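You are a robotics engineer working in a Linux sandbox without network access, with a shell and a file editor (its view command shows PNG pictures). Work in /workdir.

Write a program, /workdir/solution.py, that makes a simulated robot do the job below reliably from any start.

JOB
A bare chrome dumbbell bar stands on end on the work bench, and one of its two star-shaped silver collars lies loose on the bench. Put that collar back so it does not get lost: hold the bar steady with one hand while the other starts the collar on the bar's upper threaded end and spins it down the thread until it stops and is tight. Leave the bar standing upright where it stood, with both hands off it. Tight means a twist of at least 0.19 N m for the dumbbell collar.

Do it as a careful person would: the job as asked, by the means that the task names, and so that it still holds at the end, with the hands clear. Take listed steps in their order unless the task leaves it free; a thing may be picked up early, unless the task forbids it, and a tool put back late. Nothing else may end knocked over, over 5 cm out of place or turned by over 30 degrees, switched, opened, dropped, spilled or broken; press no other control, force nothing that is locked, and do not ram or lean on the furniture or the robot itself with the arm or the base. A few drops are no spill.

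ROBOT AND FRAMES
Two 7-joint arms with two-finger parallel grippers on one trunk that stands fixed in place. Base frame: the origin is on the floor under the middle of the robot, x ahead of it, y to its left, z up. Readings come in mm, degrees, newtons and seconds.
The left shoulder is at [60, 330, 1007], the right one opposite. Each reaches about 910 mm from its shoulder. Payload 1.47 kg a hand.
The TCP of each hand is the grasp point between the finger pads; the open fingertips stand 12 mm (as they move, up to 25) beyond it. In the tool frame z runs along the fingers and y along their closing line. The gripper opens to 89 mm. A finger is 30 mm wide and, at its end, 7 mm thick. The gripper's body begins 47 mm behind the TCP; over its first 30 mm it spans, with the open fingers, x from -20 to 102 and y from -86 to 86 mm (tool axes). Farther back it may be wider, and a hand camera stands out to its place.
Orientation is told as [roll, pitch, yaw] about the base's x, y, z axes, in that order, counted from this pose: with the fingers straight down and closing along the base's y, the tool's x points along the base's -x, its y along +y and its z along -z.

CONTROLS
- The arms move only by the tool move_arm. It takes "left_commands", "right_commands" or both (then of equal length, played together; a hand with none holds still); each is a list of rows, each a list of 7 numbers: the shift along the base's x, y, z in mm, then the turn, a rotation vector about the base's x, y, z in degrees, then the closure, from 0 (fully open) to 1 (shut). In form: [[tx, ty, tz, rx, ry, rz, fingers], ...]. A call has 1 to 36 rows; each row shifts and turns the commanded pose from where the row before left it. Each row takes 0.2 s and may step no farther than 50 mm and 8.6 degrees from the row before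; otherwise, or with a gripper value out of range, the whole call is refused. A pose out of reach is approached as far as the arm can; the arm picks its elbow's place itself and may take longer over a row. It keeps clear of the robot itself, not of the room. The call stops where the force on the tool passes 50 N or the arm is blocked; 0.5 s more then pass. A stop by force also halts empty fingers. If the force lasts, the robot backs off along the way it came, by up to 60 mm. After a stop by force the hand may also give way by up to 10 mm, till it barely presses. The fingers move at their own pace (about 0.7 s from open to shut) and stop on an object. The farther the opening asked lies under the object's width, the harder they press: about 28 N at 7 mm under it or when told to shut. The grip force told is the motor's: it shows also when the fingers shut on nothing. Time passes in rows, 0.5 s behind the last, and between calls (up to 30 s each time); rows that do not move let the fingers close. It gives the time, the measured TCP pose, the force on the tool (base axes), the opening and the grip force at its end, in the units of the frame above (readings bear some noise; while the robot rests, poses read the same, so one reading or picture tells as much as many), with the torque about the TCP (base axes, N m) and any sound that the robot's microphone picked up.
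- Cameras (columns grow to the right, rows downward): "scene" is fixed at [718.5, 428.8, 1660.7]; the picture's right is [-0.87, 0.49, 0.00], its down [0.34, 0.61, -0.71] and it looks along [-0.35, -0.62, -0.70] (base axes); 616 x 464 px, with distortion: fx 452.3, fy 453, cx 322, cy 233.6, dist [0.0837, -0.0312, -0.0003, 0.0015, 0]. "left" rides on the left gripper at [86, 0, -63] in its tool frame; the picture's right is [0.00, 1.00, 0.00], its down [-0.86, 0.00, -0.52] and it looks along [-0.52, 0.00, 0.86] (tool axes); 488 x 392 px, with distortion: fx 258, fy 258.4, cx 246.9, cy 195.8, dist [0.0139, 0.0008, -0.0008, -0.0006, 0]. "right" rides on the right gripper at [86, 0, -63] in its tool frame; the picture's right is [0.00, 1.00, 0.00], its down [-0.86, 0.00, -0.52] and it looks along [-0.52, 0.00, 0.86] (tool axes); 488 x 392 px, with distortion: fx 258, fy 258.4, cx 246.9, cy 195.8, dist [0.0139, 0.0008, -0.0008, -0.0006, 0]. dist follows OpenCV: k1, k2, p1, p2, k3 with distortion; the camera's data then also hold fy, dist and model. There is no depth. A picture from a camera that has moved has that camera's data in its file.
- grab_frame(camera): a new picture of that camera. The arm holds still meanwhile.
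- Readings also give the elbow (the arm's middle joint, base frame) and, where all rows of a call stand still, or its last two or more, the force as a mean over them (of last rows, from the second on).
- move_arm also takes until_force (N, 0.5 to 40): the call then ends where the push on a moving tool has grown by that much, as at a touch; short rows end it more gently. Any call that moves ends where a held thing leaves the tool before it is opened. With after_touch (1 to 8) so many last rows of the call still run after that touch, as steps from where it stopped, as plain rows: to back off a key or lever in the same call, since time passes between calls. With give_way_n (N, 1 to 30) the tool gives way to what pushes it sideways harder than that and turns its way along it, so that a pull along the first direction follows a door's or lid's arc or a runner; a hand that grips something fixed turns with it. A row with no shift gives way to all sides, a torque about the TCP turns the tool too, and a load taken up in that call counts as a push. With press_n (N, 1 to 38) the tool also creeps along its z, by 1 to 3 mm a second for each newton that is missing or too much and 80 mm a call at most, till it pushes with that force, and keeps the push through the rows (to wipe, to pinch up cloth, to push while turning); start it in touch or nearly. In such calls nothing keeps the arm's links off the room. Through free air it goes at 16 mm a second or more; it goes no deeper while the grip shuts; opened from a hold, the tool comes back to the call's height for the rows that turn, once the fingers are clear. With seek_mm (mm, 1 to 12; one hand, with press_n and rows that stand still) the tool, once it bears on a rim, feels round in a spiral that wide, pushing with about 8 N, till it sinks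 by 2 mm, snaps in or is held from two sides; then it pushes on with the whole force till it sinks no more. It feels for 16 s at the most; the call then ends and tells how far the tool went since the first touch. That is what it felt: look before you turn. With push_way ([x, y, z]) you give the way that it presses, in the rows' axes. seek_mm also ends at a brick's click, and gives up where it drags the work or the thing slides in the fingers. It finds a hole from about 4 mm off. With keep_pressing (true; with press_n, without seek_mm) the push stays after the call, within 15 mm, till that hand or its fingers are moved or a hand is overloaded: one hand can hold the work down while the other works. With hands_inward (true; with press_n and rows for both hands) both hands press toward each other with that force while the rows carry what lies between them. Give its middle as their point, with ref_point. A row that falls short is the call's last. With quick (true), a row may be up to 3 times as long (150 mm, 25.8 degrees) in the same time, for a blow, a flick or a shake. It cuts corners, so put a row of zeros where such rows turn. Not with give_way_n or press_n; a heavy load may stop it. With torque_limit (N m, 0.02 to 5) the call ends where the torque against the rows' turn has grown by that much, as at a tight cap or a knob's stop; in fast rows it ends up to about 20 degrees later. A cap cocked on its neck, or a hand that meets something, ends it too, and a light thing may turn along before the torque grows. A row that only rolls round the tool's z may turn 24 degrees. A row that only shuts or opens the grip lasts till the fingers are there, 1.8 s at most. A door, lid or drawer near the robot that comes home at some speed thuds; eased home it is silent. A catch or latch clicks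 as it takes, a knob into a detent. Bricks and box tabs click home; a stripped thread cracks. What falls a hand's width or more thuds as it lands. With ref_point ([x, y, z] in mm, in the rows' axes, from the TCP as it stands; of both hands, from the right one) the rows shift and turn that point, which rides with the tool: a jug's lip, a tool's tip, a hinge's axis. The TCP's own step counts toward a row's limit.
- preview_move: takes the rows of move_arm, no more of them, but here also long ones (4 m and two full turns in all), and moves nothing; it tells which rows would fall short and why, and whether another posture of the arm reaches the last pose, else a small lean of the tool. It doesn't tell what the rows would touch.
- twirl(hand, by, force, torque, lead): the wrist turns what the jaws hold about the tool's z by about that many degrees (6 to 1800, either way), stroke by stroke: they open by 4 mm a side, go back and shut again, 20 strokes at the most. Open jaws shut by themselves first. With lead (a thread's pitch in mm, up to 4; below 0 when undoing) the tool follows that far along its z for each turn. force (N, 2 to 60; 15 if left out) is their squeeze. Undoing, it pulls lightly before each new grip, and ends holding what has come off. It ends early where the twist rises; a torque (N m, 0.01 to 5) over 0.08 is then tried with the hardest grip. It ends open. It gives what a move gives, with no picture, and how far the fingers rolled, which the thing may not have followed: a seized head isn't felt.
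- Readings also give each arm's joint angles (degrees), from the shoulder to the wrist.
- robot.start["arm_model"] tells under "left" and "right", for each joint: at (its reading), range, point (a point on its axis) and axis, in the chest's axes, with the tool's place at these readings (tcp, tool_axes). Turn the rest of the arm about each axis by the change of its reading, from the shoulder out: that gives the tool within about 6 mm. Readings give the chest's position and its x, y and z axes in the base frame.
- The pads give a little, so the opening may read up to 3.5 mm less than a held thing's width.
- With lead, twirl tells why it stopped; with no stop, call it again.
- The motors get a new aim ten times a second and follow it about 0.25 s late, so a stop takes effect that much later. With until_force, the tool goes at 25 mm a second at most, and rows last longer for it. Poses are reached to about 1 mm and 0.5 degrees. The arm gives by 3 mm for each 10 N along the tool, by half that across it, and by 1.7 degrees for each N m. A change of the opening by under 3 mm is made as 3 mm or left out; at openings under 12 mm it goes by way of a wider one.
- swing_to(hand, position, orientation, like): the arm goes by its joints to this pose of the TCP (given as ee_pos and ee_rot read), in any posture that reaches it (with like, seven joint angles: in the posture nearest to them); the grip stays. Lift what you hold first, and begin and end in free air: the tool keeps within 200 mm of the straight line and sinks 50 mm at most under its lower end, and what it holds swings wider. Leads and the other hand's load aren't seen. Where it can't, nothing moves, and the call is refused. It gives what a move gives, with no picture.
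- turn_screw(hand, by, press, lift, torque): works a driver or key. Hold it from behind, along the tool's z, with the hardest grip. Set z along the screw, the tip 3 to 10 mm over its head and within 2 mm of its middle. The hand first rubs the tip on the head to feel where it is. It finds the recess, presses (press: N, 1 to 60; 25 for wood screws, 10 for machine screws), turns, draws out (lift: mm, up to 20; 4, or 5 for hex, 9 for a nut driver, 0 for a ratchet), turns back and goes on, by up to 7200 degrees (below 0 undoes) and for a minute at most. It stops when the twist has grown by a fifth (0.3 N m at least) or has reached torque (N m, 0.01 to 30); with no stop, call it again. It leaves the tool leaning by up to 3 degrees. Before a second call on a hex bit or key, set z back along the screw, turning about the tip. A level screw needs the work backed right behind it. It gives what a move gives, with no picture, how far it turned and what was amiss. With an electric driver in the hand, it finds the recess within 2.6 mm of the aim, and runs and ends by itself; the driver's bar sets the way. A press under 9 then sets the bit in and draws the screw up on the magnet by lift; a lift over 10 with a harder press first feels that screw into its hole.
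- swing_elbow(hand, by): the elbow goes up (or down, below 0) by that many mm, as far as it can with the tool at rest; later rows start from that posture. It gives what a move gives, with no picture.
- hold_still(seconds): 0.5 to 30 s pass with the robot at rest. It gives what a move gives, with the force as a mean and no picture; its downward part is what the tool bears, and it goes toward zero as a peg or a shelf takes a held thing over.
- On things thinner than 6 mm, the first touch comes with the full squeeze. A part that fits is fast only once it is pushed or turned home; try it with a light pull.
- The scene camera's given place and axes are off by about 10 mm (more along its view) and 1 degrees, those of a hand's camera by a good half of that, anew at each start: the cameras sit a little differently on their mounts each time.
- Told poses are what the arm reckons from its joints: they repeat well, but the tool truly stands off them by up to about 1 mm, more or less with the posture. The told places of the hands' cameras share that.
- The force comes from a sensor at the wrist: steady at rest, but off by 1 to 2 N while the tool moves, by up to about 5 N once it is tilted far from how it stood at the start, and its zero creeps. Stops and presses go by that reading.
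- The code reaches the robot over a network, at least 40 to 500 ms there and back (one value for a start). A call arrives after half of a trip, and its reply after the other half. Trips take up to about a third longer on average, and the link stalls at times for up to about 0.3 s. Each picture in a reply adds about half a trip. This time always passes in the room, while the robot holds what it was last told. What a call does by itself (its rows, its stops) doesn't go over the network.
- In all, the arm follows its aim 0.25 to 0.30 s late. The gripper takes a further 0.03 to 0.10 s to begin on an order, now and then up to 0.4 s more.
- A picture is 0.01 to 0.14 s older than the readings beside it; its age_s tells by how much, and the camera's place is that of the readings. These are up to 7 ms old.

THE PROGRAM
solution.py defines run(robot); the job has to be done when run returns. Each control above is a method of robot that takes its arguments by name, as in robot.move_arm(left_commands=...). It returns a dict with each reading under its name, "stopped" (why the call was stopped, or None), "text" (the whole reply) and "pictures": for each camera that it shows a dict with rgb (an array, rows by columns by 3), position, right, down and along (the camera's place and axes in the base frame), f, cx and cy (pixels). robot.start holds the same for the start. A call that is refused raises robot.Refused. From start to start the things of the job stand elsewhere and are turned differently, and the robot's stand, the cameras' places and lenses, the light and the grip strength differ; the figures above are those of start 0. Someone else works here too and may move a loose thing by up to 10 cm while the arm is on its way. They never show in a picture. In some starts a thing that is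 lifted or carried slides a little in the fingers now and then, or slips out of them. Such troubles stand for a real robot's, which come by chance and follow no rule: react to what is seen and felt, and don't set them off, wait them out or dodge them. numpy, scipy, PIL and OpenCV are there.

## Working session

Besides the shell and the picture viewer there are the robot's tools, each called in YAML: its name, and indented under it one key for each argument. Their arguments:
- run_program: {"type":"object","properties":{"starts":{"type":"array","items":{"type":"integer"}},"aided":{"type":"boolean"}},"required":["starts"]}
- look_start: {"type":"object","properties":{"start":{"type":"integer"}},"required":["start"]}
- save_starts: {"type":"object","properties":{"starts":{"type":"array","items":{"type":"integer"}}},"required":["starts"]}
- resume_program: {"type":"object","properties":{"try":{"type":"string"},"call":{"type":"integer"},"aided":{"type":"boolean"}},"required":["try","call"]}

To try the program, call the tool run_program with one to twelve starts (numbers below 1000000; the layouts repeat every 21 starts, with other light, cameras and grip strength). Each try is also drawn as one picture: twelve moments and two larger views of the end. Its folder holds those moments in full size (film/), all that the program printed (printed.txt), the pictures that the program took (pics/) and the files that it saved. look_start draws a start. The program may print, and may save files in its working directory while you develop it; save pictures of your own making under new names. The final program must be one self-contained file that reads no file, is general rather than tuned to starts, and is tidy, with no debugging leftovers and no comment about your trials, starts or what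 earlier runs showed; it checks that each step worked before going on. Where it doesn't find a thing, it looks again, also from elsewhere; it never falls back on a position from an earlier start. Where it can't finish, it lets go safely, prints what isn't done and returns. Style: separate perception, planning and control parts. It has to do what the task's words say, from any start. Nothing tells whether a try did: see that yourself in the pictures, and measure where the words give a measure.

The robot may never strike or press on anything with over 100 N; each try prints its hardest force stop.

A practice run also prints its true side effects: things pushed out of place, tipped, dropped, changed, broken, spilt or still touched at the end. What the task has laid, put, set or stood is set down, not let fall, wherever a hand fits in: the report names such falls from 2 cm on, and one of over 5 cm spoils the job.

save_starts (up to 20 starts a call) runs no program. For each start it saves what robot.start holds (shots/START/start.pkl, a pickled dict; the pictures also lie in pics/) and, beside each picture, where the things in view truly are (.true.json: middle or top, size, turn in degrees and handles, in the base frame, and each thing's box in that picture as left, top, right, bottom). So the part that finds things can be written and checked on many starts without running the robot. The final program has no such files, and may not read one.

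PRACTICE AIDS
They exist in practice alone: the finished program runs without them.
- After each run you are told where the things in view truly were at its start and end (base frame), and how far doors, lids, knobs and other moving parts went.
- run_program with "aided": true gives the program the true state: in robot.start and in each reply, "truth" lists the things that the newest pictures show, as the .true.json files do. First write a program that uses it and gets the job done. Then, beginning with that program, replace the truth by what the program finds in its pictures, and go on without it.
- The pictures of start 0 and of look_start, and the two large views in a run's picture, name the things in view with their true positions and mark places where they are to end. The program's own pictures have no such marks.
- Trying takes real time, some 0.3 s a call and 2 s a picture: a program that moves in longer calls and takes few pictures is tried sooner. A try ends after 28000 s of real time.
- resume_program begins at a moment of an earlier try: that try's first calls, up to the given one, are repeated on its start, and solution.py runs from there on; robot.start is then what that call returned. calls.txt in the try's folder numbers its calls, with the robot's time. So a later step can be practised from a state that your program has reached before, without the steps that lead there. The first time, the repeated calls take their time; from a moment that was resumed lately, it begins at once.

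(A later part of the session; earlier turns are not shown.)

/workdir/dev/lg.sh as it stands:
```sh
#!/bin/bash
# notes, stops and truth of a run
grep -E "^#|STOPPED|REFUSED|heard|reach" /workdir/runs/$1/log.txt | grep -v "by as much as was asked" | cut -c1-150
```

```bash
cd /workdir; sed -n 1,520p dev/sol.py
```

```text
"""Screws the loose collar back onto the dumbbell bar that stands on the bench.

The right hand takes the bar and slides it, standing, to a spot that the left hand reaches from
above. The left hand starts the collar on the thread, spins it down and tightens it. Then the
right hand slides the bar back. Units are mm, degrees, N and N m, in the base frame.
"""
import itertools

import cv2
import numpy as np
from numpy.linalg import norm
from scipy.optimize import least_squares
from scipy.spatial.transform import Rotation

# The bench and the parts. All heights below are counted from the bench top.
BENCH_Z = 760.0
BENCH_AREA = (400, 1020, -480, 560)
BAR_LENGTH = 360.0
BAR_WIDTH = 25.0
FLANGES = ((102.5, 112.5), (247.5, 257.5))
COLLAR_WIDTH = 60.0
COLLAR_HEIGHT = 18.0
THREAD_PITCH = 6.5
TIGHT = 0.19

# The robot.
SHOULDERS = {"left": np.array([60.0, 330.0]), "right": np.array([60.0, -330.0])}
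FINGERS_DOWN = np.diag([-1.0, 1.0, -1.0])
CAMERA_IN_TOOL = np.array([86.0, 0.0, -63.0])
MAX_GAP = 89.0
FINGER_WIDTH = 30.0
FINGERTIP = 20.5        # beyond the TCP, when shut on the collar
PALM = 47.0             # behind the TCP
STIFFNESS = 3.3         # N/mm, upward

UP = np.array([0.0, 0.0, 1.0])


class Trouble(Exception):
    """A step failed and trying again did not help."""


# ------------------------------------------------------------------------------------ geometry

def unit(v):
    return np.asarray(v, float) / norm(v)


def above(xy, height):
    return np.array([xy[0], xy[1], BENCH_Z + height])


def heading(angle):
    return np.stack([np.cos(np.radians(angle)), np.sin(np.radians(angle))], -1)


def bearing(v):
    return np.degrees(np.arctan2(v[..., 1], v[..., 0]))


def level(v):
    return np.array([v[0], v[1], 0.0])


def turn(axis, angle):
    return Rotation.from_rotvec(np.asarray(axis) * angle, degrees=True).as_matrix()


def tool_axes(x, z):
    return np.column_stack([x, np.cross(z, x), z])


def difference(pose, goal):
    """The shift and the turn that lead from one pose to another."""
    return np.r_[goal[0] - pose[0], Rotation.from_matrix(goal[1] @ pose[1].T).as_rotvec(degrees=True)]


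def off_segment(point, start, end):
    """The distance of points from segments."""
    way = end - start
    share = np.clip(((point - start) * way).sum(-1) / ((way * way).sum(-1) + 1e-9), 0, 1)
    return norm(start + share[..., None] * way - point, axis=-1)


def grid(area, cell):
    x0, x1, y0, y1 = area
    return np.dstack(np.meshgrid(np.arange(x0, x1, cell), np.arange(y0, y1, cell), indexing="ij")).astype(float)


def around(xy, reach):
    return xy[0] - reach, xy[0] + reach, xy[1] - reach, xy[1] + reach


# ---------------------------------------------------------------------------------- perception

def sample(image, pixels):
    return cv2.remap(image, pixels.astype(np.float32), None, cv2.INTER_LINEAR)


class View:
    """A picture of a hand camera. Its pose follows the camera's latest calibration."""

    def __init__(self, picture, camera):
        self.picture, self.camera, self.fields = picture, camera, {}
        rgb = picture["rgb"].astype(np.float32) + 10
        self.light = np.log(rgb.mean(axis=2))
        self.warmth = np.log(rgb[..., 0] / rgb[..., 2])
        self.told = Rotation.from_matrix(np.column_stack([picture[k] for k in ("right", "down", "along")])).as_matrix()
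        self.lens = np.array([[picture["f"], 0, picture["cx"]], [0, picture["fy"], picture["cy"]], [0, 0, 1]])

    def pose(self, mount=None):
        mount = self.camera.mount if mount is None else mount
        return self.picture["position"] + self.told @ mount[:3], self.told @ turn(mount[3:], 1)

    def project(self, points):
        origin, axes = self.pose()
        local = (points - origin) @ axes
        x, y = np.moveaxis(np.clip(local[..., :2] / np.maximum(local[..., 2:], 1.0), -2, 2), -1, 0)
        k1, k2, p1, p2, k3 = self.picture["dist"]
        r2 = x * x + y * y
        gain = 1 + r2 * (k1 + r2 * (k2 + r2 * k3))
        u = x * gain + 2 * p1 * x * y + p2 * (r2 + 2 * x * x)
        v = y * gain + p1 * (r2 + 2 * y * y) + 2 * p2 * x * y
        return np.stack([u, v, np.ones_like(u)], -1) @ self.lens[:2].T

    def rays(self, pixels):
        flat = cv2.undistortPoints(pixels[:, None], self.lens, np.array(self.picture["dist"]))[:, 0]
        rays = np.c_[flat, np.ones(len(flat))]
        return rays / norm(rays, axis=1, keepdims=True)

    def clear(self, pixels):
        """Which pixels lie in the picture and clear of the open fingers."""
        rows, columns = self.light.shape
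        u, v = pixels[..., 0], pixels[..., 1]
        inside = (u > 1) & (u < columns - 2) & (v > 1) & (v < rows - 2)
        return inside & ((v < self.picture["cy"] + 36) | (np.abs(u - self.picture["cx"]) < 60))

    def flat(self, cells, height):
        """The colour warmth of a level plane as seen from straight above, masked where unseen."""
        pixels = self.project(np.dstack([cells, np.full(cells.shape[:2], BENCH_Z + height)]))
        return np.ma.array(sample(self.warmth, pixels), mask=~self.clear(pixels))

    def behind(self, bar, cells):
        """Which cells of the bench the bar may hide."""
        return off_segment(bar, self.pose()[0][:2], cells) < 20

    def edges(self, blur, power):
        """Edge directions as doubled angles, so that dark and bright outlines count alike."""
        if (blur, power) not in self.fields:
            smooth = cv2.GaussianBlur(np.dstack([self.light, self.warmth]), (0, 0), blur)
            gy, gx = np.gradient(smooth * blur, axis=(0, 1))
            xx, yy, xy = (gx * gx).sum(2), (gy * gy).sum(2), (gx * gy).sum(2)
            strength = (xx + yy + 0.03 ** 2)[..., None] ** power
            self.fields[blur, power] = (np.dstack([yy - xx, -2 * xy]) / strength).astype(np.float32)
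        return self.fields[blur, power]


class Camera:
    """A hand camera that learns how it sits on its mount from features seen in several views."""

    MOUNT_SPREAD = np.array([6, 6, 6, 0.6, 0.6, 0.6])
    MOST_VIEWS = 7

    def __init__(self):
        self.mount, self.learnt, self.pairs = np.zeros(6), [], []

    def learn(self, view):
        if len(self.learnt) >= self.MOST_VIEWS:
            return
        grey = cv2.cvtColor(view.picture["rgb"], cv2.COLOR_RGB2GRAY)
        pixels = np.dstack(np.meshgrid(np.arange(grey.shape[1]), np.arange(grey.shape[0])))
        sift = cv2.SIFT_create(contrastThreshold=0.012, enable_precise_upscale=True)
        keys, marks = sift.detectAndCompute(grey, view.clear(pixels).astype(np.uint8))
        if len(keys) < 20:
            return
        rays = view.rays(np.array([key.pt for key in keys]))
        for other, other_rays, other_marks in self.learnt:
            nearest = cv2.BFMatcher().knnMatch(marks, other_marks, k=2)
            good = [a for a, b in nearest if a.distance < 0.78 * b.distance]
            if len(good) > 10 and norm(view.pose()[0] - other.pose()[0]) > 60:
                self.pairs.append((view, rays[[m.queryIdx for m in good]],
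                                   other, other_rays[[m.trainIdx for m in good]]))
        self.learnt.append((view, rays, marks))
        for scale in (4, 1, 0.4):
            self.mount = least_squares(self.misses, self.mount, loss="cauchy", f_scale=scale).x

    def misses(self, mount):
        """By how many pixels the rays of matched features fail to meet."""
        misses = [0.3 * mount / self.MOUNT_SPREAD]
        for one, one_rays, two, two_rays in self.pairs:
            (o1, a1), (o2, a2) = one.pose(mount), two.pose(mount)
            d1, d2 = one_rays @ a1.T, two_rays @ a2.T
            n1, n2 = np.cross(o2 - o1, d1), np.cross(o2 - o1, d2)
            misses.append(one.picture["f"] * (n1 * d2).sum(1) / np.sqrt((n1 * n1 + n2 * n2).sum(1)))
        return np.concatenate(misses)


# Outlines of upright round parts: rows of (height, radius, angle from the camera, is a flank).

def rim(height, radius, span=180, count=24):
    angles = np.linspace(-span, span, count, endpoint=False) + span / count
    return [(height, radius, angle, 0) for angle in np.radians(angles)]


def flanks(low, high):
    return [(height, BAR_WIDTH / 2 - 0.2, side, 1) for height in np.arange(low, high, 8.0) for side in (-1, 1)]


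TIP_OUTLINE = np.array(rim(BAR_LENGTH, 10.3, count=48))
HUB_OUTLINE = np.array(rim(COLLAR_HEIGHT, 12.5, count=40) + rim(COLLAR_HEIGHT, 18))
BAR_OUTLINE = np.array(flanks(4, 50) + flanks(120, 235) + flanks(268, 358)
                       + rim(BAR_LENGTH, 10.3, count=12) + rim(0, 11, 80, 6)
                       + [row for low, high in FLANGES for row in rim(high, 21, 140, 14) + rim(low, 21, 80, 6)])


def agreement(views, outline, spots, blur, power=1.0):
    """How well the edges in the views follow an outline that stands at each of the spots."""
    height, radius, angle, flank = outline.T
    total = seen = 0
    for view in views:
        to_eye = view.pose()[0][:2] - spots[:, None]
        graze = np.arccos(np.minimum(radius / (norm(to_eye, axis=-1) + 1e-6), 1))
        out = heading(bearing(to_eye) + np.degrees(angle * np.where(flank, graze, 1)))
        zero = np.zeros(out.shape[:2])
        points = np.dstack([spots[:, None] + radius[:, None] * out, zero + BENCH_Z + height])
        along = np.dstack([-out[..., 1] * (1 - flank), out[..., 0] * (1 - flank), zero + flank])
        pixels = view.project(points)
        du, dv = np.moveaxis(view.project(points + along) - pixels, -1, 0)
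        field = sample(view.edges(blur, power), pixels)
        match = (field[..., 0] * (du * du - dv * dv) + field[..., 1] * 2 * du * dv) / (du * du + dv * dv + 1e-9)
        clear = view.clear(pixels)
        total, seen = total + (match * clear).sum(1), seen + clear.sum(1)
    return total / np.maximum(seen, 0.6 * len(outline) * len(views))


def fit_outline(views, outline, area, cell, least):
    """The spot in the area where the outline fits best, or None if it agrees less than `least`."""
    spots = grid(area, cell).reshape(-1, 2)
    scores = [agreement(views, outline, part, 1.2) for part in np.array_split(spots, len(spots) // 3000 + 1)]
    spot = spots[np.argmax(np.concatenate(scores))]
    for step, blur, power in ((1.0, 1.0, 0.8), (0.3, 0.8, 0.7), (0.1, 0.8, 0.7)):
        spots = spot + step * grid((-3, 4, -3, 4), 1).reshape(-1, 2)
        spot = spots[np.argmax(agreement(views, outline, spots, blur, power))]
    score = agreement(views, outline, spot[None], 1.0)[0]
    DEBUG("fit", len(outline), spot, round(score, 2))
    return spot if score >= least else None


def find_bar(views, area):
    return fit_outline(views, BAR_OUTLINE, area, 4.0, least=0.3)


def find_tip(view, near):
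    return fit_outline([view], TIP_OUTLINE, around(near, 14), 0.7, least=0.35)


def find_hub(view, near):
    return fit_outline([view], HUB_OUTLINE, around(near, 9), 1.0, least=0.35)


def find_star(views, area, bar):
    """Where a grey six-pointed star lies on the warm-coloured bench, or None."""
    cell = 2.0
    cells = grid(area, cell)
    mosaic = np.ma.median(np.ma.stack([view.flat(cells, 11) for view in views]), axis=0)
    offsets = grid((-44, 45, -44, 45), cell)
    r, a = norm(offsets, axis=-1), np.radians(bearing(offsets))
    body, lobes, ring = (r > 13) & (r < 21), (r > 22) & (r < 29), (r > 35) & (r < 43)

    def mean(mask, weight=1.0, power=1):
        return cv2.filter2D(mosaic.filled(0) ** power, -1, (mask * weight / mask.sum()).astype(np.float32))

    sectors = np.sort([mean(ring & (np.cos(a - k * np.pi / 4) > 0.9)) for k in range(8)], axis=0)
    stands_out = np.clip(sectors[3] - mean(body), 0, 0.5) / (0.25 + sectors[6] - sectors[3])
    spread = np.sqrt(np.maximum(mean(lobes, power=2) - mean(lobes) ** 2, 0))
    six_pointed = np.hypot(mean(lobes, np.cos(6 * a)), mean(lobes, np.sin(6 * a))) / (0.1 + spread)
    in_view = cv2.erode(np.uint8(~np.ma.getmaskarray(mosaic)), np.uint8(r < 40), borderValue=0)
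    off_the_bar = ~np.all([view.behind(bar, cells) for view in views], axis=0)
    score = stands_out * six_pointed * in_view * off_the_bar
    best = np.unravel_index(np.argmax(score), score.shape)
    DEBUG("star", cells[best], round(float(score[best]), 3), round(float(score[norm(cells - cells[best], axis=-1) > 50].max()), 3))
    return cells[best] if score[best] > 0.3 else None


class Bench:
    """A map of the bare bench top, told by its colour, with the bar and the collar left out."""

    CELL = 4.0

    def __init__(self, views, bar, collar):
        self.cells = grid(BENCH_AREA, self.CELL)
        to_collar = norm(self.cells - collar, axis=-1)
        near = (to_collar > 45) & (to_collar < 120)
        bare = (to_collar < 45) | (norm(self.cells - bar, axis=-1) < 45)
        for view in views:
            flat = view.flat(self.cells, 0)
            if flat[near].count():
                bare |= (np.abs(flat - np.ma.median(flat[near])) < 0.36).filled(False) & ~view.behind(bar, self.cells)
        bare = np.pad(cv2.medianBlur(np.uint8(bare), 3), 1)
        self.distance = cv2.distanceTransform(bare, cv2.DIST_L2, 5)[1:-1, 1:-1] * self.CELL

    def room(self, spots):
        """How far spots are from the bench's edge and from the things that lie on it."""
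        index = np.clip(np.rint((spots - self.cells[0, 0]) / self.CELL), 0, np.array(self.distance.shape) - 1)
        return self.distance[index[..., 0].astype(int), index[..., 1].astype(int)]


# ------------------------------------------------------------------------------------ planning

WORK_RADIUS = 570.0     # from the left shoulder, where its hand still reaches over the bar's tip
UPRIGHT_RADIUS = 700.0  # from the left shoulder, where an upright hand still reaches the bench
HOLD_RADIUS = 845.0     # from the right shoulder
CRUISE_HEIGHT = 420.0   # where the fingers pass over the bar

# For each hand: a point to look at, and places of the camera with its roll.
SURVEY = {"left": ((720, 0, 800), [((480, 400, 1420), 0), ((440, 260, 1300), -55), ((500, 120, 1420), 45)]),
          "right": ((720, -100, 850), [((460, -430, 1420), 0), ((440, -260, 1300), 55), ((500, -120, 1420), -45)])}
SURVEY_SHIFTS = [(0, 0, 0), (70, 0, 30), (30, 70, 0), (30, -70, 0)]


def outward(hand, point):
    return unit(level(point[:2] - SHOULDERS[hand]))


def view_pose(hand, eye, target, roll):
    """The tool pose that puts the camera at `eye`, with the target above the fingers in its picture."""
    sight = unit(target - eye)
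    hint = UP + outward(hand, eye)
    top = turn(sight, roll) @ unit(hint - sight * (hint @ sight))
    axes = turn(np.cross(sight, top), 24) @ tool_axes(top, sight)
    return eye - axes @ CAMERA_IN_TOOL, axes


def hold_yaw(bar):
    """The way the right hand points at the bar: near bars from the side, which keeps the wrist well out."""
    reach = bar - SHOULDERS["right"]
    return bearing(reach) + np.interp(norm(reach, axis=-1), [480, 600, 780, 860], [68, 49, 32, 17])


def side_pose(bar, height, back=0.0, pitch=0.0):
    """The right hand, camera up, pointing at the bar from `back` mm away."""
    ahead = level(heading(hold_yaw(bar)))
    return above(bar, height) - back * ahead, turn(np.cross(UP, ahead), pitch) @ tool_axes(UP, ahead)


def top_pose(xy, height, yaw, lean=0.0):
    """The left hand pointing down. At yaw 0 its camera is on the far side; it leans outward."""
    out = outward("left", xy)
    return above(xy, height), turn(np.cross(out, UP), lean) @ turn(UP, yaw) @ tool_axes(out, -UP)


def cruise_spot(xy, aside=0.0):
    """The spot toward xy (turned by `aside` about the shoulder) over which the left hand can cruise."""
    return SHOULDERS["left"] + (WORK_RADIUS - 10) * heading(bearing(xy - SHOULDERS["left"]) + aside)


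def reach_lean(xy):
    return np.interp(norm(xy - SHOULDERS["left"]), [UPRIGHT_RADIUS, 830], [0, 33])


def elbow_room(bar, collar):
    """What the left arm, reaching down to the collar, has to spare from the bar and the hand on it."""
    back = -heading(hold_yaw(bar))
    return np.min([off_segment(bar + behind * back, SHOULDERS["left"], collar) - needed
                   for behind, needed in ((0, 145), (90, 185), (200, 160), (330, 160))], axis=0)


def choose_spots(bench, bar, collar):
    """Where the bar is to stand for the work and where the collar is to lie ready, well on the bench."""
    works = SHOULDERS["left"] + WORK_RADIUS * heading(np.arange(-50.0, 10.0))
    readies = np.concatenate([SHOULDERS["left"] + r * heading(np.arange(-35.0, 25.0)) for r in (600, 630, 660)])
    if abs(norm(bar - SHOULDERS["left"]) - WORK_RADIUS + 20) < 28:
        works = np.vstack([works, bar])
    if 520 < norm(collar - SHOULDERS["left"]) < UPRIGHT_RADIUS:
        readies = np.vstack([readies, collar])
    works = works[(bench.room(works) > 30) & (norm(works - SHOULDERS["right"], axis=1) < HOLD_RADIUS)][:, None]
    readies = readies[bench.room(readies) > 40][None]

    def merit(spots, now):
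        way = norm(spots - now, axis=-1)
        return np.minimum(bench.room(spots), 100) - 0.1 * way - 10 * (way > 0)

    spare = elbow_room(works, readies) - np.where(norm(readies - collar, axis=-1) > 0, 15, 0)
    if not (spare > 0).any():
        raise Trouble("there is no room on the bench to work")
    i, j = np.unravel_index(np.argmax(np.where(spare > 0, merit(works, bar) + merit(readies, collar), -np.inf)), spare.shape)
    return works[i, 0], readies[0, j]


def choose_parking(bench, bar, *collar_spots):
    """The nearest spot where the bar is out of the left arm's way to all the collar spots."""
    spots = bench.cells[::2, ::2].reshape(-1, 2)
    reach = norm(spots - SHOULDERS["right"], axis=1)
    fit = (bench.room(spots) > 50) & (reach > 480) & (reach < HOLD_RADIUS)
    for collar in collar_spots:
        fit &= elbow_room(spots, collar) > 20
    if not fit.any():
        raise Trouble("there is no room to move the bar aside")
    return spots[fit][np.argmin(norm(spots[fit] - bar, axis=1))]


def choose_route(bench, start, goal, collar=None):
    """The corners of a short way over the bare bench, straight or with one bend."""
    vias = np.vstack([goal, bench.cells[::4, ::4].reshape(-1, 2)])
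    reach = norm(vias - SHOULDERS["right"], axis=1)
    usable = (reach > 480) & (reach < HOLD_RADIUS)
    usable[0] = True
    vias = vias[usable]
    share = np.linspace(0, 1, 50)[:, None, None]
    path = np.concatenate([start + share * (vias - start), vias + share * (goal - vias)])
    room = bench.room(path)
    if collar is not None:
        room = np.minimum(room, norm(path - collar, axis=-1) - COLLAR_WIDTH / 2)
    length = norm(vias - start, axis=1) + norm(goal - vias, axis=1)
    wanted = min(40, room[0, 0], room[-1, 0]) - 5
    best = np.argmin(length + 30 * np.maximum(wanted - room.min(axis=0), 0) + (np.arange(len(vias)) > 0))
    return [vias[best], goal] if best else [goal]


class Kinematics:
    """An arm's joints, from the model that the robot tells at the start."""

    def __init__(self, model, chest):
        self.zero = np.array(model["at"], float)
        self.limits = np.array(model["range"], float)
        self.points = np.array(model["point"]) + chest
        self.axes = np.array([unit(axis) for axis in model["axis"]])
        self.tcp = np.array(model["tcp"]) + chest
        self.tool = np.array(model["tool_axes"]).T

    def forward(self, joints):
        """The tool's pose, and a point on each joint's axis with that axis."""
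        steps = Rotation.from_rotvec(self.axes * (joints - self.zero)[:, None], degrees=True).as_matrix()
        rot, shift, points, axes = np.eye(3), np.zeros(3), [], []
        for point, axis, step in zip(self.points, self.axes, steps):
            points.append(rot @ point + shift)
            axes.append(rot @ axis)
            shift = shift + rot @ (point - step @ point)
            rot = rot @ step
        return (rot @ self.tcp + shift, rot @ self.tool), np.array(points), np.array(axes)

    def solve(self, goal, like):
        """Joint angles near `like` that reach the pose."""
        joints, lever = np.array(like, float), 200.0
        for _ in range(80):
            pose, points, axes = self.forward(joints)
            error = difference(pose, goal) * np.repeat([1, np.radians(lever)], 3)
            if norm(error) < 0.2:
                return joints
            jacobian = np.vstack([np.cross(axes, pose[0] - points).T, lever * axes.T])
            step = jacobian.T @ np.linalg.solve(jacobian @ jacobian.T + 100 * np.eye(6), error * min(1, 80 / norm(error)))
            joints = np.clip(joints + np.degrees(step), self.limits[:, 0] + 4, self.limits[:, 1] - 4)
        raise Trouble("a pose is out of reach")

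    def sweep(self, joints, goal, like):
        """Tool steps that lead to the pose the way an even turn of all joints would."""
        target = self.solve(goal, like)
        shares = np.linspace(0, 1, int(np.abs(target - joints).sum() / 4) + 2)
        poses = [self.forward(joints + share * (target - joints))[0] for share in shares]
        steps, last = [], poses[0]
        for before, pose in zip(poses, poses[1:]):
            step = difference(last, pose)
            if norm(step[:3]) > 35 or norm(step[3:]) > 8:
                steps.append(difference(last, before))
                last = before
        return steps + [difference(last, poses[-1])]


# ------------------------------------------------------------------------------------- control

class Rig:
    """The robot, with its latest readings."""

    def __init__(self, robot):
        self.robot, self.readings = robot, robot.start

    def call(self, control, **arguments):
        self.readings = getattr(self.robot, control)(**arguments)
        return self.readings


class Arm:
    """Moves, grip and senses of one arm. Moves tell whether they ran to their end."""

    def __init__(self, rig, hand):
        self.rig, self.hand, self.closure, self.camera = rig, hand, 0.0, Camera()
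        start = rig.robot.start
        self.kinematics = Kinematics(start["arm_model"][hand], np.array(start["chest position"]))

    def read(self, key):
        return np.array(self.rig.readings[f"{self.hand}_{key}"], float)

    @property
    def pose(self):
        return self.read("ee_pos"), Rotation.from_euler("xyz", self.read("ee_rot"), degrees=True).as_matrix() @ FINGERS_DOWN

    @property
    def xy(self):
        return self.read("ee_pos")[:2]

    @property
    def height(self):
        return self.read("ee_pos")[2] - BENCH_Z

    def holds(self, width):
        return self.closure == 1 and abs(self.read("finger_gap") + 1 - width) < 4

    def force(self):
        self.rig.call("hold_still", seconds=0.5)
        return self.read("mean force")

    def torque(self):
        """The lasting torque about the vertical."""
        return np.mean([self.rig.call("hold_still", seconds=0.5)[f"{self.hand}_ft_torque"][2] for _ in range(4)])

    def look(self, calibrate=False):
        view = View(self.rig.robot.grab_frame(camera=self.hand)["pictures"][self.hand], self.camera)
        if calibrate:
            self.camera.learn(view)
        return view
```

```bash
cd /workdir; sed -n 520,1002p dev/sol.py
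```

```text
        return view

    def play(self, steps, **options):
        rows = [[*map(float, step), self.closure] for step in steps]
        return all(not self.rig.call("move_arm", **{f"{self.hand}_commands": rows[i:i + 36]}, **options)["stopped"]
                   for i in range(0, len(rows), 36))

    def grip(self, gap):
        self.closure = 1 - gap / MAX_GAP
        self.play([np.zeros(6)])

    def step(self, move, pace=30.0, **options):
        """A straight shift and turn, at up to `pace` mm a row."""
        count = int(np.ceil(max(norm(move[:3]) / pace, norm(move[3:]) / 8, 1)))
        return self.play([np.divide(move, count)] * count, **options)

    def lift(self, by, pace=30.0, **options):
        return self.step([0, 0, by, 0, 0, 0], pace, **options)

    def go(self, position, axes=None, pace=30.0, **options):
        goal = position, self.pose[1] if axes is None else axes
        if not self.step(difference(self.pose, goal), pace, **options):
            return False
        miss = difference(self.pose, goal)
        if norm(miss[:3]) > 10 or norm(miss[3:]) > 5:
            raise Trouble(f"the {self.hand} hand fell short of a pose")
        return True

    def place(self, position, axes=None, pace=30.0):
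        """Goes to a pose and takes out what is left of the miss."""
        for _ in range(3):
            if not self.go(position, axes, pace) or norm(self.pose[0] - position) < 0.8:
                break

    def unfold(self, goal, like):
        """A long move through free air into a posture like the given one, facing the goal."""
        facing = bearing(goal[0][:2] - SHOULDERS[self.hand]) * (1 if self.hand == "right" else -1)
        self.play(self.kinematics.sweep(self.read("joint angles"), goal, np.add(like, np.eye(7)[0] * facing)))
        self.go(*goal)

    def survey(self, shift):
        """Pictures of the whole bench from three places."""
        target, eyes = SURVEY[self.hand]
        poses = [view_pose(self.hand, np.add(eye, shift), np.add(target, shift), roll) for eye, roll in eyes]
        self.unfold(poses[0], like=(0, -20, 0, 90, 10, 70, 0))
        views = [self.look(calibrate=True)]
        for pose in poses[1:]:
            self.go(*pose)
            views.append(self.look(calibrate=True))
        if self.hand == "left":
            self.go(*poses[0])
        return views


class Holder:
    """The right hand. It holds the bar steady and slides it.

    The bar is heavier than the hand's payload, so it is never lifted: the fingers take most of
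    its weight under the upper flange, and its foot stays on the bench.
    """

    STEADY_HEIGHT = 155.0
    HOOK_HEIGHT = FLANGES[1][0] - FINGER_WIDTH / 2
    APPROACH = ((260, 180, 10), (215, 80, 0))     # height, distance and pitch of each look
    LOOSE = BAR_WIDTH + 6
    LOAD = 12.0
    MOST_DRAG = 5.0

    def __init__(self, rig):
        self.arm = Arm(rig, "right")
        self.home = self.unloaded = None

    @property
    def bar(self):
        return self.arm.xy

    def take(self, bar):
        """Closes in on the bar, looking again on the way. Tells whether it holds the bar."""
        self.arm.unfold(side_pose(bar, 470, 180, 10), like=(-15, 5, -15, 105, 80, 85, -105))
        for _ in range(4):
            for height, back, pitch in self.APPROACH:
                self.arm.go(*side_pose(bar, height, back, pitch))
                before, bar = bar, find_bar([self.arm.look(calibrate=back > 100)], around(bar, 130))
                if bar is None or norm(bar - before) > 15:
                    break
            else:
                self.arm.go(*side_pose(bar, height), pace=15)
                self.arm.grip(self.LOOSE + 2)
                self.steady()
                self.home = self.bar
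                return True
            self.back_off(180 - back)
            if bar is None:
                break
        self.arm.go(above(self.arm.xy, 470))
        return False

    def back_off(self, by):
        self.arm.go(self.arm.pose[0] - by * unit(level(self.arm.pose[1][:, 2])), pace=15)

    def shut(self):
        self.arm.grip(0)
        if not self.arm.holds(BAR_WIDTH):
            raise Trouble("the bar is not between the fingers")

    def steady(self):
        """From a loose grip, takes the bar low on its handle, out of the other hand's way."""
        self.arm.go(above(self.bar, self.STEADY_HEIGHT), pace=10)
        self.shut()

    def hook(self):
        self.arm.grip(self.LOOSE)
        self.arm.go(above(self.bar, self.HOOK_HEIGHT - 3), pace=10)
        unloaded = self.arm.force()
        if self.arm.lift(10, pace=0.7, until_force=2.5):
            raise Trouble("the bar's flange was not felt")
        self.shut()
        self.unloaded = unloaded

    def bear(self, load):
        for _ in range(6):
            missing = load - (self.unloaded - self.arm.force())[2]
            if abs(missing) < 0.8:
                break
            self.arm.lift(0.7 * missing / STIFFNESS, pace=1)

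    def unhook(self):
        """Gives the weight back to the bench and lets the bar stand free between the fingers."""
        self.bear(0)
        self.unloaded = None
        self.arm.grip(self.LOOSE - 2)
        self.arm.lift(-4, pace=2)
        self.arm.force()

    def glide(self, goal):
        """Slides the hooked bar straight to the goal in gentle stretches, keeping the load even."""
        ease = np.sin(np.linspace(0, np.pi, 10)[1:-1])
        corners = np.linspace(self.bar, goal, int(norm(goal - self.bar) / 55) + 2)
        rise = drift = 0.0
        for start, end in zip(corners, corners[1:]):
            move = np.r_[end - start, rise, 0, 0, hold_yaw(end) - hold_yaw(start)]
            ran = self.arm.play([move * share for share in ease / ease.sum()] + [np.zeros(6)] * 3)
            if not ran or not self.arm.holds(BAR_WIDTH):
                raise Trouble("the bar did not follow the hand")
            felt = self.unloaded - self.arm.read("mean force")
            DEBUG("felt", felt)
            if norm(felt[:2]) > self.MOST_DRAG:
                self.arm.step(np.r_[10 * unit(start - end), 0, 0, 0, 0], pace=2)
                raise Trouble("the bar's foot caught on something")
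            sag = (self.LOAD - felt[2]) / STIFFNESS
            drift += 0.25 * sag
            rise = 0.5 * sag + drift

    def slide(self, route):
        """Moves the bar along the route and holds it steady at its end."""
        self.hook()
        self.bear(self.LOAD)
        for goal in route:
            self.glide(goal)
        self.unhook()
        self.steady()

    def release(self):
        if self.unloaded is not None:
            self.unhook()
        self.arm.grip(self.LOOSE)
        self.arm.go(above(self.bar, self.APPROACH[-1][0]), pace=10)
        self.arm.grip(MAX_GAP)
        self.back_off(150)


class Fitter:
    """The left hand. It finds the collar, carries it and screws it on."""

    OPEN = COLLAR_WIDTH + 14
    GRIP_HEIGHT = FINGERTIP + 1.5     # of the TCP over the collar's underside
    START_YAW = 130.0
    STROKE = 260.0
    PECKS = [np.zeros(2), *(2.0 * heading(np.arange(0.0, 360.0, 60.0)))]

    def __init__(self, rig):
        self.arm = Arm(rig, "left")
        self.taken_from = None

    @property
    def yaw(self):
        angle = bearing(self.arm.pose[1][:, 0]) - bearing(self.arm.xy - SHOULDERS["left"])
        return (angle + 180) % 360 - 180

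    def cruise(self, spot, yaw=90.0):
        """Rises clear of the bar, then moves over the spot."""
        if self.arm.height < CRUISE_HEIGHT - 10:
            self.arm.go(above(self.arm.xy, max(self.arm.height, 70)))
            self.arm.go(*top_pose(cruise_spot(self.arm.xy), CRUISE_HEIGHT, self.yaw))
        self.arm.go(*top_pose(spot, CRUISE_HEIGHT, yaw))

    def seek(self, near, bar):
        """Looks for the collar from above, first near the given spot, then from elsewhere."""
        self.arm.grip(MAX_GAP)
        for aside, yaw in ((3, 90), (-15, -90), (18, 90), (-15, 90), (3, -90), (-30, 0)):
            self.cruise(cruise_spot(near, aside), yaw)
            collar = find_star([self.arm.look(calibrate=True)], BENCH_AREA, bar)
            if collar is not None:
                return collar
        raise Trouble("the collar is nowhere to be seen on the bench")

    def close_in(self, collar, bar, yaw):
        """Comes down over the collar in stages. Gives its exact place, or None if it isn't there any more."""
        self.cruise(cruise_spot(collar), yaw)
        self.arm.go(*top_pose(collar, 150, yaw, reach_lean(collar)))
        star = find_star([self.arm.look(calibrate=True)], around(collar, 70), bar)
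        if star is None:
            return None
        self.arm.go(*top_pose(star, 60, yaw, reach_lean(star)))
        return find_hub(self.arm.look(), star)

    def pinch(self, collar, yaw):
        """Takes the collar by its rim where it lies. Tells whether it holds it."""
        lean = reach_lean(collar)
        height = self.GRIP_HEIGHT + FINGER_WIDTH / 2 * np.sin(np.radians(lean))
        self.arm.grip(self.OPEN)
        self.arm.go(*top_pose(collar, height + 24, yaw, lean))
        if not self.arm.go(above(collar, height), pace=4, until_force=6):
            return False
        self.arm.place(*top_pose(collar, height, yaw, lean))
        self.arm.grip(0)
        self.taken_from = self.arm.pose
        return self.arm.holds(COLLAR_WIDTH)

    def let_go(self):
        self.taken_from = None
        self.arm.grip(self.OPEN)
        self.arm.lift(25)

    def set_down(self, xy):
        """Lowers what the fingers still hold until it touches the bench, and opens."""
        self.arm.force()
        if self.arm.read("finger_gap") > 5:
            position, axes = self.taken_from
            self.arm.go(np.r_[xy, position[2] + 16], axes)
            self.arm.lift(-20, pace=1, until_force=3)
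        self.let_go()

    def move_collar(self, collar, goal, bar):
        """Carries the collar low over the bench to the goal. Gives the spot to look for it next."""
        yaw = 0.0 if reach_lean(collar) else 40.0
        seen = self.close_in(collar, bar, yaw)
        if seen is None:
            return collar
        if not self.pinch(seen, yaw):
            self.let_go()
            return collar
        if self.arm.lift(16, pace=8) and self.arm.holds(COLLAR_WIDTH):
            self.arm.go(above(goal, self.arm.height), pace=25)
        self.set_down(self.arm.xy)
        return self.arm.xy

    def measure_tip(self, bar):
        """The middle of the bar's tip. Errors of the camera cancel between views from opposite sides."""
        seen = []
        self.arm.grip(MAX_GAP)
        for yaw in (self.START_YAW, self.START_YAW - 90, self.START_YAW - 180, self.START_YAW - 270):
            position, axes = top_pose(bar, BAR_LENGTH + 42, yaw)
            if not seen:
                self.cruise(cruise_spot(bar), yaw)
            self.arm.step([0, 0, 0, 0, 0, yaw - self.yaw])
            self.arm.go(position - 20 * axes[:, 0], axes)
            seen.append(find_tip(self.arm.look(), bar))
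        self.arm.step([0, 0, 0, 0, 0, -self.yaw])
        pairs = [(a + b) / 2 for a, b in zip(seen[:2], seen[2:]) if a is not None and b is not None]
        DEBUG("tip", pairs)
        if not pairs:
            raise Trouble("the bar's tip is not to be seen")
        return np.mean(pairs, axis=0)

    def pick_up(self, collar, bar):
        """Pinches the collar twice, crosswise, which centres it between the fingers."""
        collar = self.close_in(collar, bar, self.START_YAW - 90)
        if collar is None:
            return False
        for yaw in (self.START_YAW - 90, self.START_YAW):
            held = self.pinch(collar, yaw)
            collar = self.arm.xy
            if not held or yaw != self.START_YAW:
                self.let_go()
            if not held:
                return False
        return True

    def carry(self, *poses):
        return all(self.arm.go(*pose, pace=40) and self.arm.holds(COLLAR_WIDTH) for pose in poses)

    def put_back(self):
        """Returns the collar, if it is still in the fingers, to where it was taken from."""
        spot = self.taken_from[0][:2]
        self.arm.force()
        if self.arm.read("finger_gap") > 5 and self.arm.height > BAR_LENGTH:
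            self.arm.go(above(self.arm.xy, CRUISE_HEIGHT - 10))
            self.arm.go(*top_pose(cruise_spot(spot), CRUISE_HEIGHT - 10, self.START_YAW))
        self.set_down(spot)

    def twist(self, angle, **options):
        """Turns clockwise and follows the thread down."""
        return self.arm.step([0, 0, -angle * THREAD_PITCH / 360, 0, 0, -angle], **options)

    def start_thread(self, tip):
        """Sets the held collar on the tip and turns it until a light pull shows that it has caught."""
        hover = BAR_LENGTH + self.GRIP_HEIGHT + 18
        if not self.carry(top_pose(cruise_spot(self.arm.xy), hover, self.START_YAW), top_pose(tip, hover, self.START_YAW)):
            return False
        for offset in self.PECKS:
            self.arm.place(*top_pose(tip + offset, hover, self.START_YAW))
            free = self.arm.force()
            if not self.arm.holds(COLLAR_WIDTH):
                return False
            touched = not self.arm.go(above(tip + offset, BAR_LENGTH + self.GRIP_HEIGHT - 8), pace=1, until_force=4)
            hover = self.arm.height + 6
            DEBUG("touch", touched, self.arm.pose[0])
            if not touched or not self.arm.holds(COLLAR_WIDTH):
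                return False
            self.twist(96)
            self.arm.lift(3, pace=1)
            pull = (free - self.arm.force())[2]
            DEBUG("pull", pull)
            if pull > 3:
                self.arm.lift(-3, pace=1)
                self.taken_from = None
                return True
            self.arm.lift(4)
        return False

    def wind_back(self, tip, height):
        self.arm.grip(self.OPEN - 2)
        self.arm.play([[0, 0, 0, 0, 0, (self.START_YAW - self.yaw) / 12]] * 12)
        self.arm.place(*top_pose(tip, height, self.START_YAW), pace=3)

    def shut(self):
        self.arm.grip(0)
        if not self.arm.holds(COLLAR_WIDTH):
            raise Trouble("the fingers missed the collar on the thread")

    def spin_down(self):
        """Spins the started collar down to its stop, stroke by stroke, and tightens it.

        The tip rises between the fingers and keeps the palm from following all the way, so the
        last strokes are short ones, with the fingertips.
        """
        tip, turned = self.arm.xy, self.START_YAW - self.yaw
        lowest = BAR_LENGTH - PALM + 2
        while turned * THREAD_PITCH / 360 < BAR_LENGTH - FLANGES[1][1]:
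            height = BAR_LENGTH + self.GRIP_HEIGHT - 1 - turned * THREAD_PITCH / 360
            angle = np.clip((height + 9 - lowest) * 360 / THREAD_PITCH, 100, self.STROKE)
            self.wind_back(tip, max(height, lowest + angle * THREAD_PITCH / 360))
            self.shut()
            free = self.twist(angle, torque_limit=0.17)
            turned += self.START_YAW - self.yaw
            DEBUG("stroke", round(turned), round(angle), free, self.arm.height)
            if not free:
                height = BAR_LENGTH + self.GRIP_HEIGHT - 1 - turned * THREAD_PITCH / 360
                torque = self.tighten(tip, max(height, lowest))
                if torque > TIGHT:
                    return turned * THREAD_PITCH / 360, torque
                turned += self.START_YAW - self.yaw
        raise Trouble("the collar does not come to a stop")

    def tighten(self, tip, height):
        """Turns on in small steps until the torque lasts. Gives the greatest lasting torque."""
        self.wind_back(tip, height)
        slack = self.arm.torque()
        self.shut()
        most = 0.0
        for _ in range(9):
            self.twist(4)
            most = max(most, self.arm.torque() - slack)
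            DEBUG("torque", round(most, 2))
            if most > 1.5 * TIGHT:
                break
        return most

    def withdraw(self):
        """Lets go, with a loose collar set down first, and moves up and out of the way."""
        if self.taken_from is not None:
            self.put_back()
        self.arm.grip(self.OPEN)
        self.cruise(SHOULDERS["left"] + (WORK_RADIUS - 10) * heading(15.0))


# ------------------------------------------------------------------------------------- the job

class Job:
    ATTEMPTS = 12

    def __init__(self, robot):
        rig = Rig(robot)
        self.holder, self.fitter = Holder(rig), Fitter(rig)
        self.bench = self.collar = None

    def take_bar(self):
        """Surveys the bench and takes hold of the bar."""
        for shift in SURVEY_SHIFTS:
            views = self.fitter.arm.survey(shift) + self.holder.arm.survey(shift)
            bar = find_bar(views, BENCH_AREA)
            self.collar = None if bar is None else find_star(views, BENCH_AREA, bar)
            if self.collar is not None:
                self.bench = Bench(views, bar, self.collar)
                if self.holder.take(bar):
                    return
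        raise Trouble("the bar and the loose collar were not both found")

    def move_bar(self, goal):
        route = choose_route(self.bench, self.holder.bar, goal, self.collar)
        DEBUG("route", route)
        self.holder.slide(route)

    def start_collar(self):
        """Brings bar and collar into the left hand's reach and starts the collar on the thread.

        Each round begins with a fresh look for the collar, which may have been moved or dropped.
        """
        holder, fitter, tip = self.holder, self.fitter, None
        fitter.arm.unfold(top_pose(cruise_spot(self.collar, 3), CRUISE_HEIGHT, 90), like=(0, 25, 0, 50, 0, 105, 90))
        for _ in range(self.ATTEMPTS):
            self.collar = fitter.seek(self.collar, holder.bar)
            work, ready = choose_spots(self.bench, holder.bar, self.collar)
            DEBUG("spots", self.collar, holder.bar, work, ready, self.bench.room(work), self.bench.room(ready))
            if norm(ready - self.collar) > 1:
                if min(elbow_room(holder.bar, self.collar), elbow_room(holder.bar, ready)) < 0:
                    self.move_bar(choose_parking(self.bench, holder.bar, self.collar, ready))
                    tip = None
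                self.collar = fitter.move_collar(self.collar, ready, holder.bar)
                continue
            if norm(work - holder.bar) > 1:
                self.move_bar(work)
                tip = None
            if tip is None:
                tip = fitter.measure_tip(holder.bar)
            if fitter.pick_up(self.collar, holder.bar):
                if fitter.start_thread(tip):
                    self.collar = None
                    return
                if fitter.arm.holds(COLLAR_WIDTH):
                    tip = None
                fitter.put_back()
        raise Trouble("the collar could not be started on the thread")

    def fit_collar(self):
        self.take_bar()
        self.start_collar()
        depth, torque = self.fitter.spin_down()
        print(f"The collar went {depth:.0f} mm down the thread and holds against {torque:.2f} N m.")

    def return_bar(self):
        if norm(self.holder.bar - self.holder.home) > 3:
            self.move_bar(self.holder.home)

    def leave_bar(self):
        """Lets go of the bar and checks that it stands where it stood."""
        home = self.holder.home
        self.holder.release()
        bar = find_bar([self.holder.arm.look()], around(home, 130))
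        if bar is None or norm(bar - home) > 20:
            raise Trouble("the bar is not seen standing where it stood")
        print(f"The bar stands {norm(bar - home):.0f} mm from where it stood.")


def attempt(step, aim, robot):
    try:
        step()
    except (Trouble, robot.Refused) as trouble:
        print(f"Not done: {aim} ({trouble}).")


def run(robot):
    job = Job(robot)
    attempt(job.fit_collar, "screwing the collar on tight", robot)
    if job.holder.home is not None:
        attempt(job.fitter.withdraw, "clearing the left hand", robot)
        attempt(job.return_bar, "bringing the bar back", robot)
        attempt(job.leave_bar, "leaving the bar upright in its place", robot)


def DEBUG(*a):
    pass
```

```bash
cd /workdir; ls runs | tail -12; dev/lg.sh 019_start2; cat dev/mont.py
```

```text
017_start3
017_start4
017_start5
017_start6
017_start7
018_start5
019_start0
019_start19
019_start2
019_start3
019_start6
019_start9
# fit 124 [ 715.2 -124.2] 0.6
# star [720.  52.] 0.548 0.156
# fit 124 [ 717.8 -124.6] 0.59
# fit 124 [ 718. -123.] 0.53
# star [720.  52.] 0.684 0.105
# spots [720.  52.] [ 718.1 -122.4] [595.6 135. ] [719.1 295.5] 44.0 103.937996
# star [720.  50.] 0.731 0.0
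# fit 64 [720.3  49.7] 0.86
    STOPPED stopped in row 5 (left hand): the held thing left the tool; the commanded pose is now the 
# star [732. 140.] 0.642 0.16
# spots [732. 140.] [ 718.4 -122.4] [595.6 135. ] [719.1 295.5] 44.0 103.937996
# star [734. 140.] 0.663 0.0
# fit 64 [733.8 139.5] 0.91
# star [718. 298.] 0.65 0.195
# spots [718. 298.] [ 718.4 -122.5] [602.1 153.9] [718. 298.] 53.575195 103.937996
# route [array([602.1, 153.9])]
# felt [ 0.   1.3 10.7]
# felt [ 0.   1.  12.3]
# felt [ 0.   0.5 12.3]
# felt [ 0.2  0.4 12.4]
# felt [-0.   0.3 12.1]
# felt [ 0.   0.9 11.9]
# fit 48 [597.5 147.8] 0.78
# fit 48 [598.5 147.6] 0.79
# fit 48 [598.4 146.2] 0.75
# fit 48 [597.6 146.4] 0.62
# tip [array([598., 147.]), array([598.1, 147. ])]
# star [720. 296.] 0.692 0.0
# fit 64 [719.2 295.9] 0.85
    STOPPED stopped in row 4 (left hand): the held thing left the tool; the commanded pose is now the 
# star [716. 312.] 0.648 0.191
# spots [716. 312.] [601.2 153.4] [601.2 153.4] [716. 312.] 49.575195 87.1504
# star [718. 312.] 0.694 0.0
# fit 64 [717.  312.2] 0.84
    STOPPED stopped in row 6 (left hand): the held thing left the tool; the commanded pose is now the 
     ['heard: thud']
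# star [676. 318.] 0.573 0.205
# spots [676. 318.] [601.2 153.5] [601.2 153.5] [676. 318.] 49.575195 80.725586
# star [678. 318.] 0.599 0.0
# fit 64 [676.  317.8] 0.86
    STOPPED stopped in row 7 (left hand): the held thing left the tool; the commanded pose is now the 
     ['heard: thud']
# star [590. 236.] 0.547 0.192
# spots [590. 236.] [601.2 153.4] [601.2 153.4] [659.9 319.5] 49.575195 84.688385
# route [array([616.,  72.])]
# felt [ 0.5 -0.9 12.4]
# felt [ 0.1 -0.2 12.4]
# star [588. 238.] 0.553 0.0
# fit 64 [589.3 239.8] 0.24
# star [590. 238.] 0.535 0.23
# spots [590. 238.] [615.6  72.6] [595.6 135. ] [659.2 298.6] 44.0 103.875984
# star [588. 238.] 0.547 0.0
# fit 64 [589.6 240.5] 0.24
# star [590. 238.] 0.548 0.212
# spots [590. 238.] [615.6  72.6] [595.6 135. ] [659.2 298.6] 44.0 103.875984
# star [590. 238.] 0.536 0.0
# fit 64 [589.4 240.2] 0.24
# star [590. 238.] 0.549 0.213
# spots [590. 238.] [615.5  72.6] [595.6 135. ] [659.2 298.6] 44.0 103.875984
# star [590. 238.] 0.537 0.0
# fit 64 [589.4 239.9] 0.24
# star [590. 238.] 0.535 0.225
# spots [590. 238.] [615.6  72.6] [595.6 135. ] [659.2 298.6] 44.0 103.875984
# star [590. 238.] 0.538 0.0
# fit 64 [589.4 240.2] 0.25
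# star [590. 238.] 0.555 0.214
# spots [590. 238.] [615.5  72.6] [595.6 135. ] [659.2 298.6] 44.0 103.875984
# star [590. 238.] 0.538 0.0
# fit 64 [589.3 240.2] 0.23
# star [590. 238.] 0.55 0.224
# spots [590. 238.] [615.5  72.6] [595.6 135. ] [659.2 298.6] 44.0 103.875984
# star [590. 238.] 0.549 0.0
# fit 64 [589.6 240. ] 0.24
# route [array([ 718.2, -122.5])]
# felt [ 0.9 -1.1 11.2]
# felt [ 0.7 -1.  11.5]
# felt [ 1.  -0.8 11.1]
# felt [ 0.6 -0.7 11.3]
# felt [ 0.3 -0.2 12.8]
# fit 124 [ 714.4 -126.3] 0.6
import sys,pickle,cv2,numpy as np,glob
# mont.py scale ncols rundir:ids ...
sc=float(sys.argv[1]); nc=int(sys.argv[2]); ims=[]
for a in sys.argv[3:]:
    d,ids=a.split(':')
    fs=sorted(glob.glob(f'/workdir/runs/{d}/v*.pkl'))
    if ids: fs=[f for f in fs if any((int(i.split('-')[0])<=int(f.split('/v')[-1][:-4])<=int(i.split('-')[-1])) for i in ids.split(','))]
    for f in fs:
        v=pickle.load(open(f,'rb')); im=cv2.resize(v['pic']['rgb'][:,:,::-1],(int(488*sc),int(392*sc)),interpolation=cv2.INTER_CUBIC)
        cv2.putText(im,f.split('/')[-1][:-4]+' '+v['cam'][0]+' '+v['tag'],(5,20),0,0.6,(0,0,255),2); ims.append(im)
while len(ims)%nc: ims.append(ims[0]*0)
cv2.imwrite('/workdir/dev/z.png',np.vstack([np.hstack(ims[i:i+nc]) for i in range(0,len(ims),nc)]))
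```

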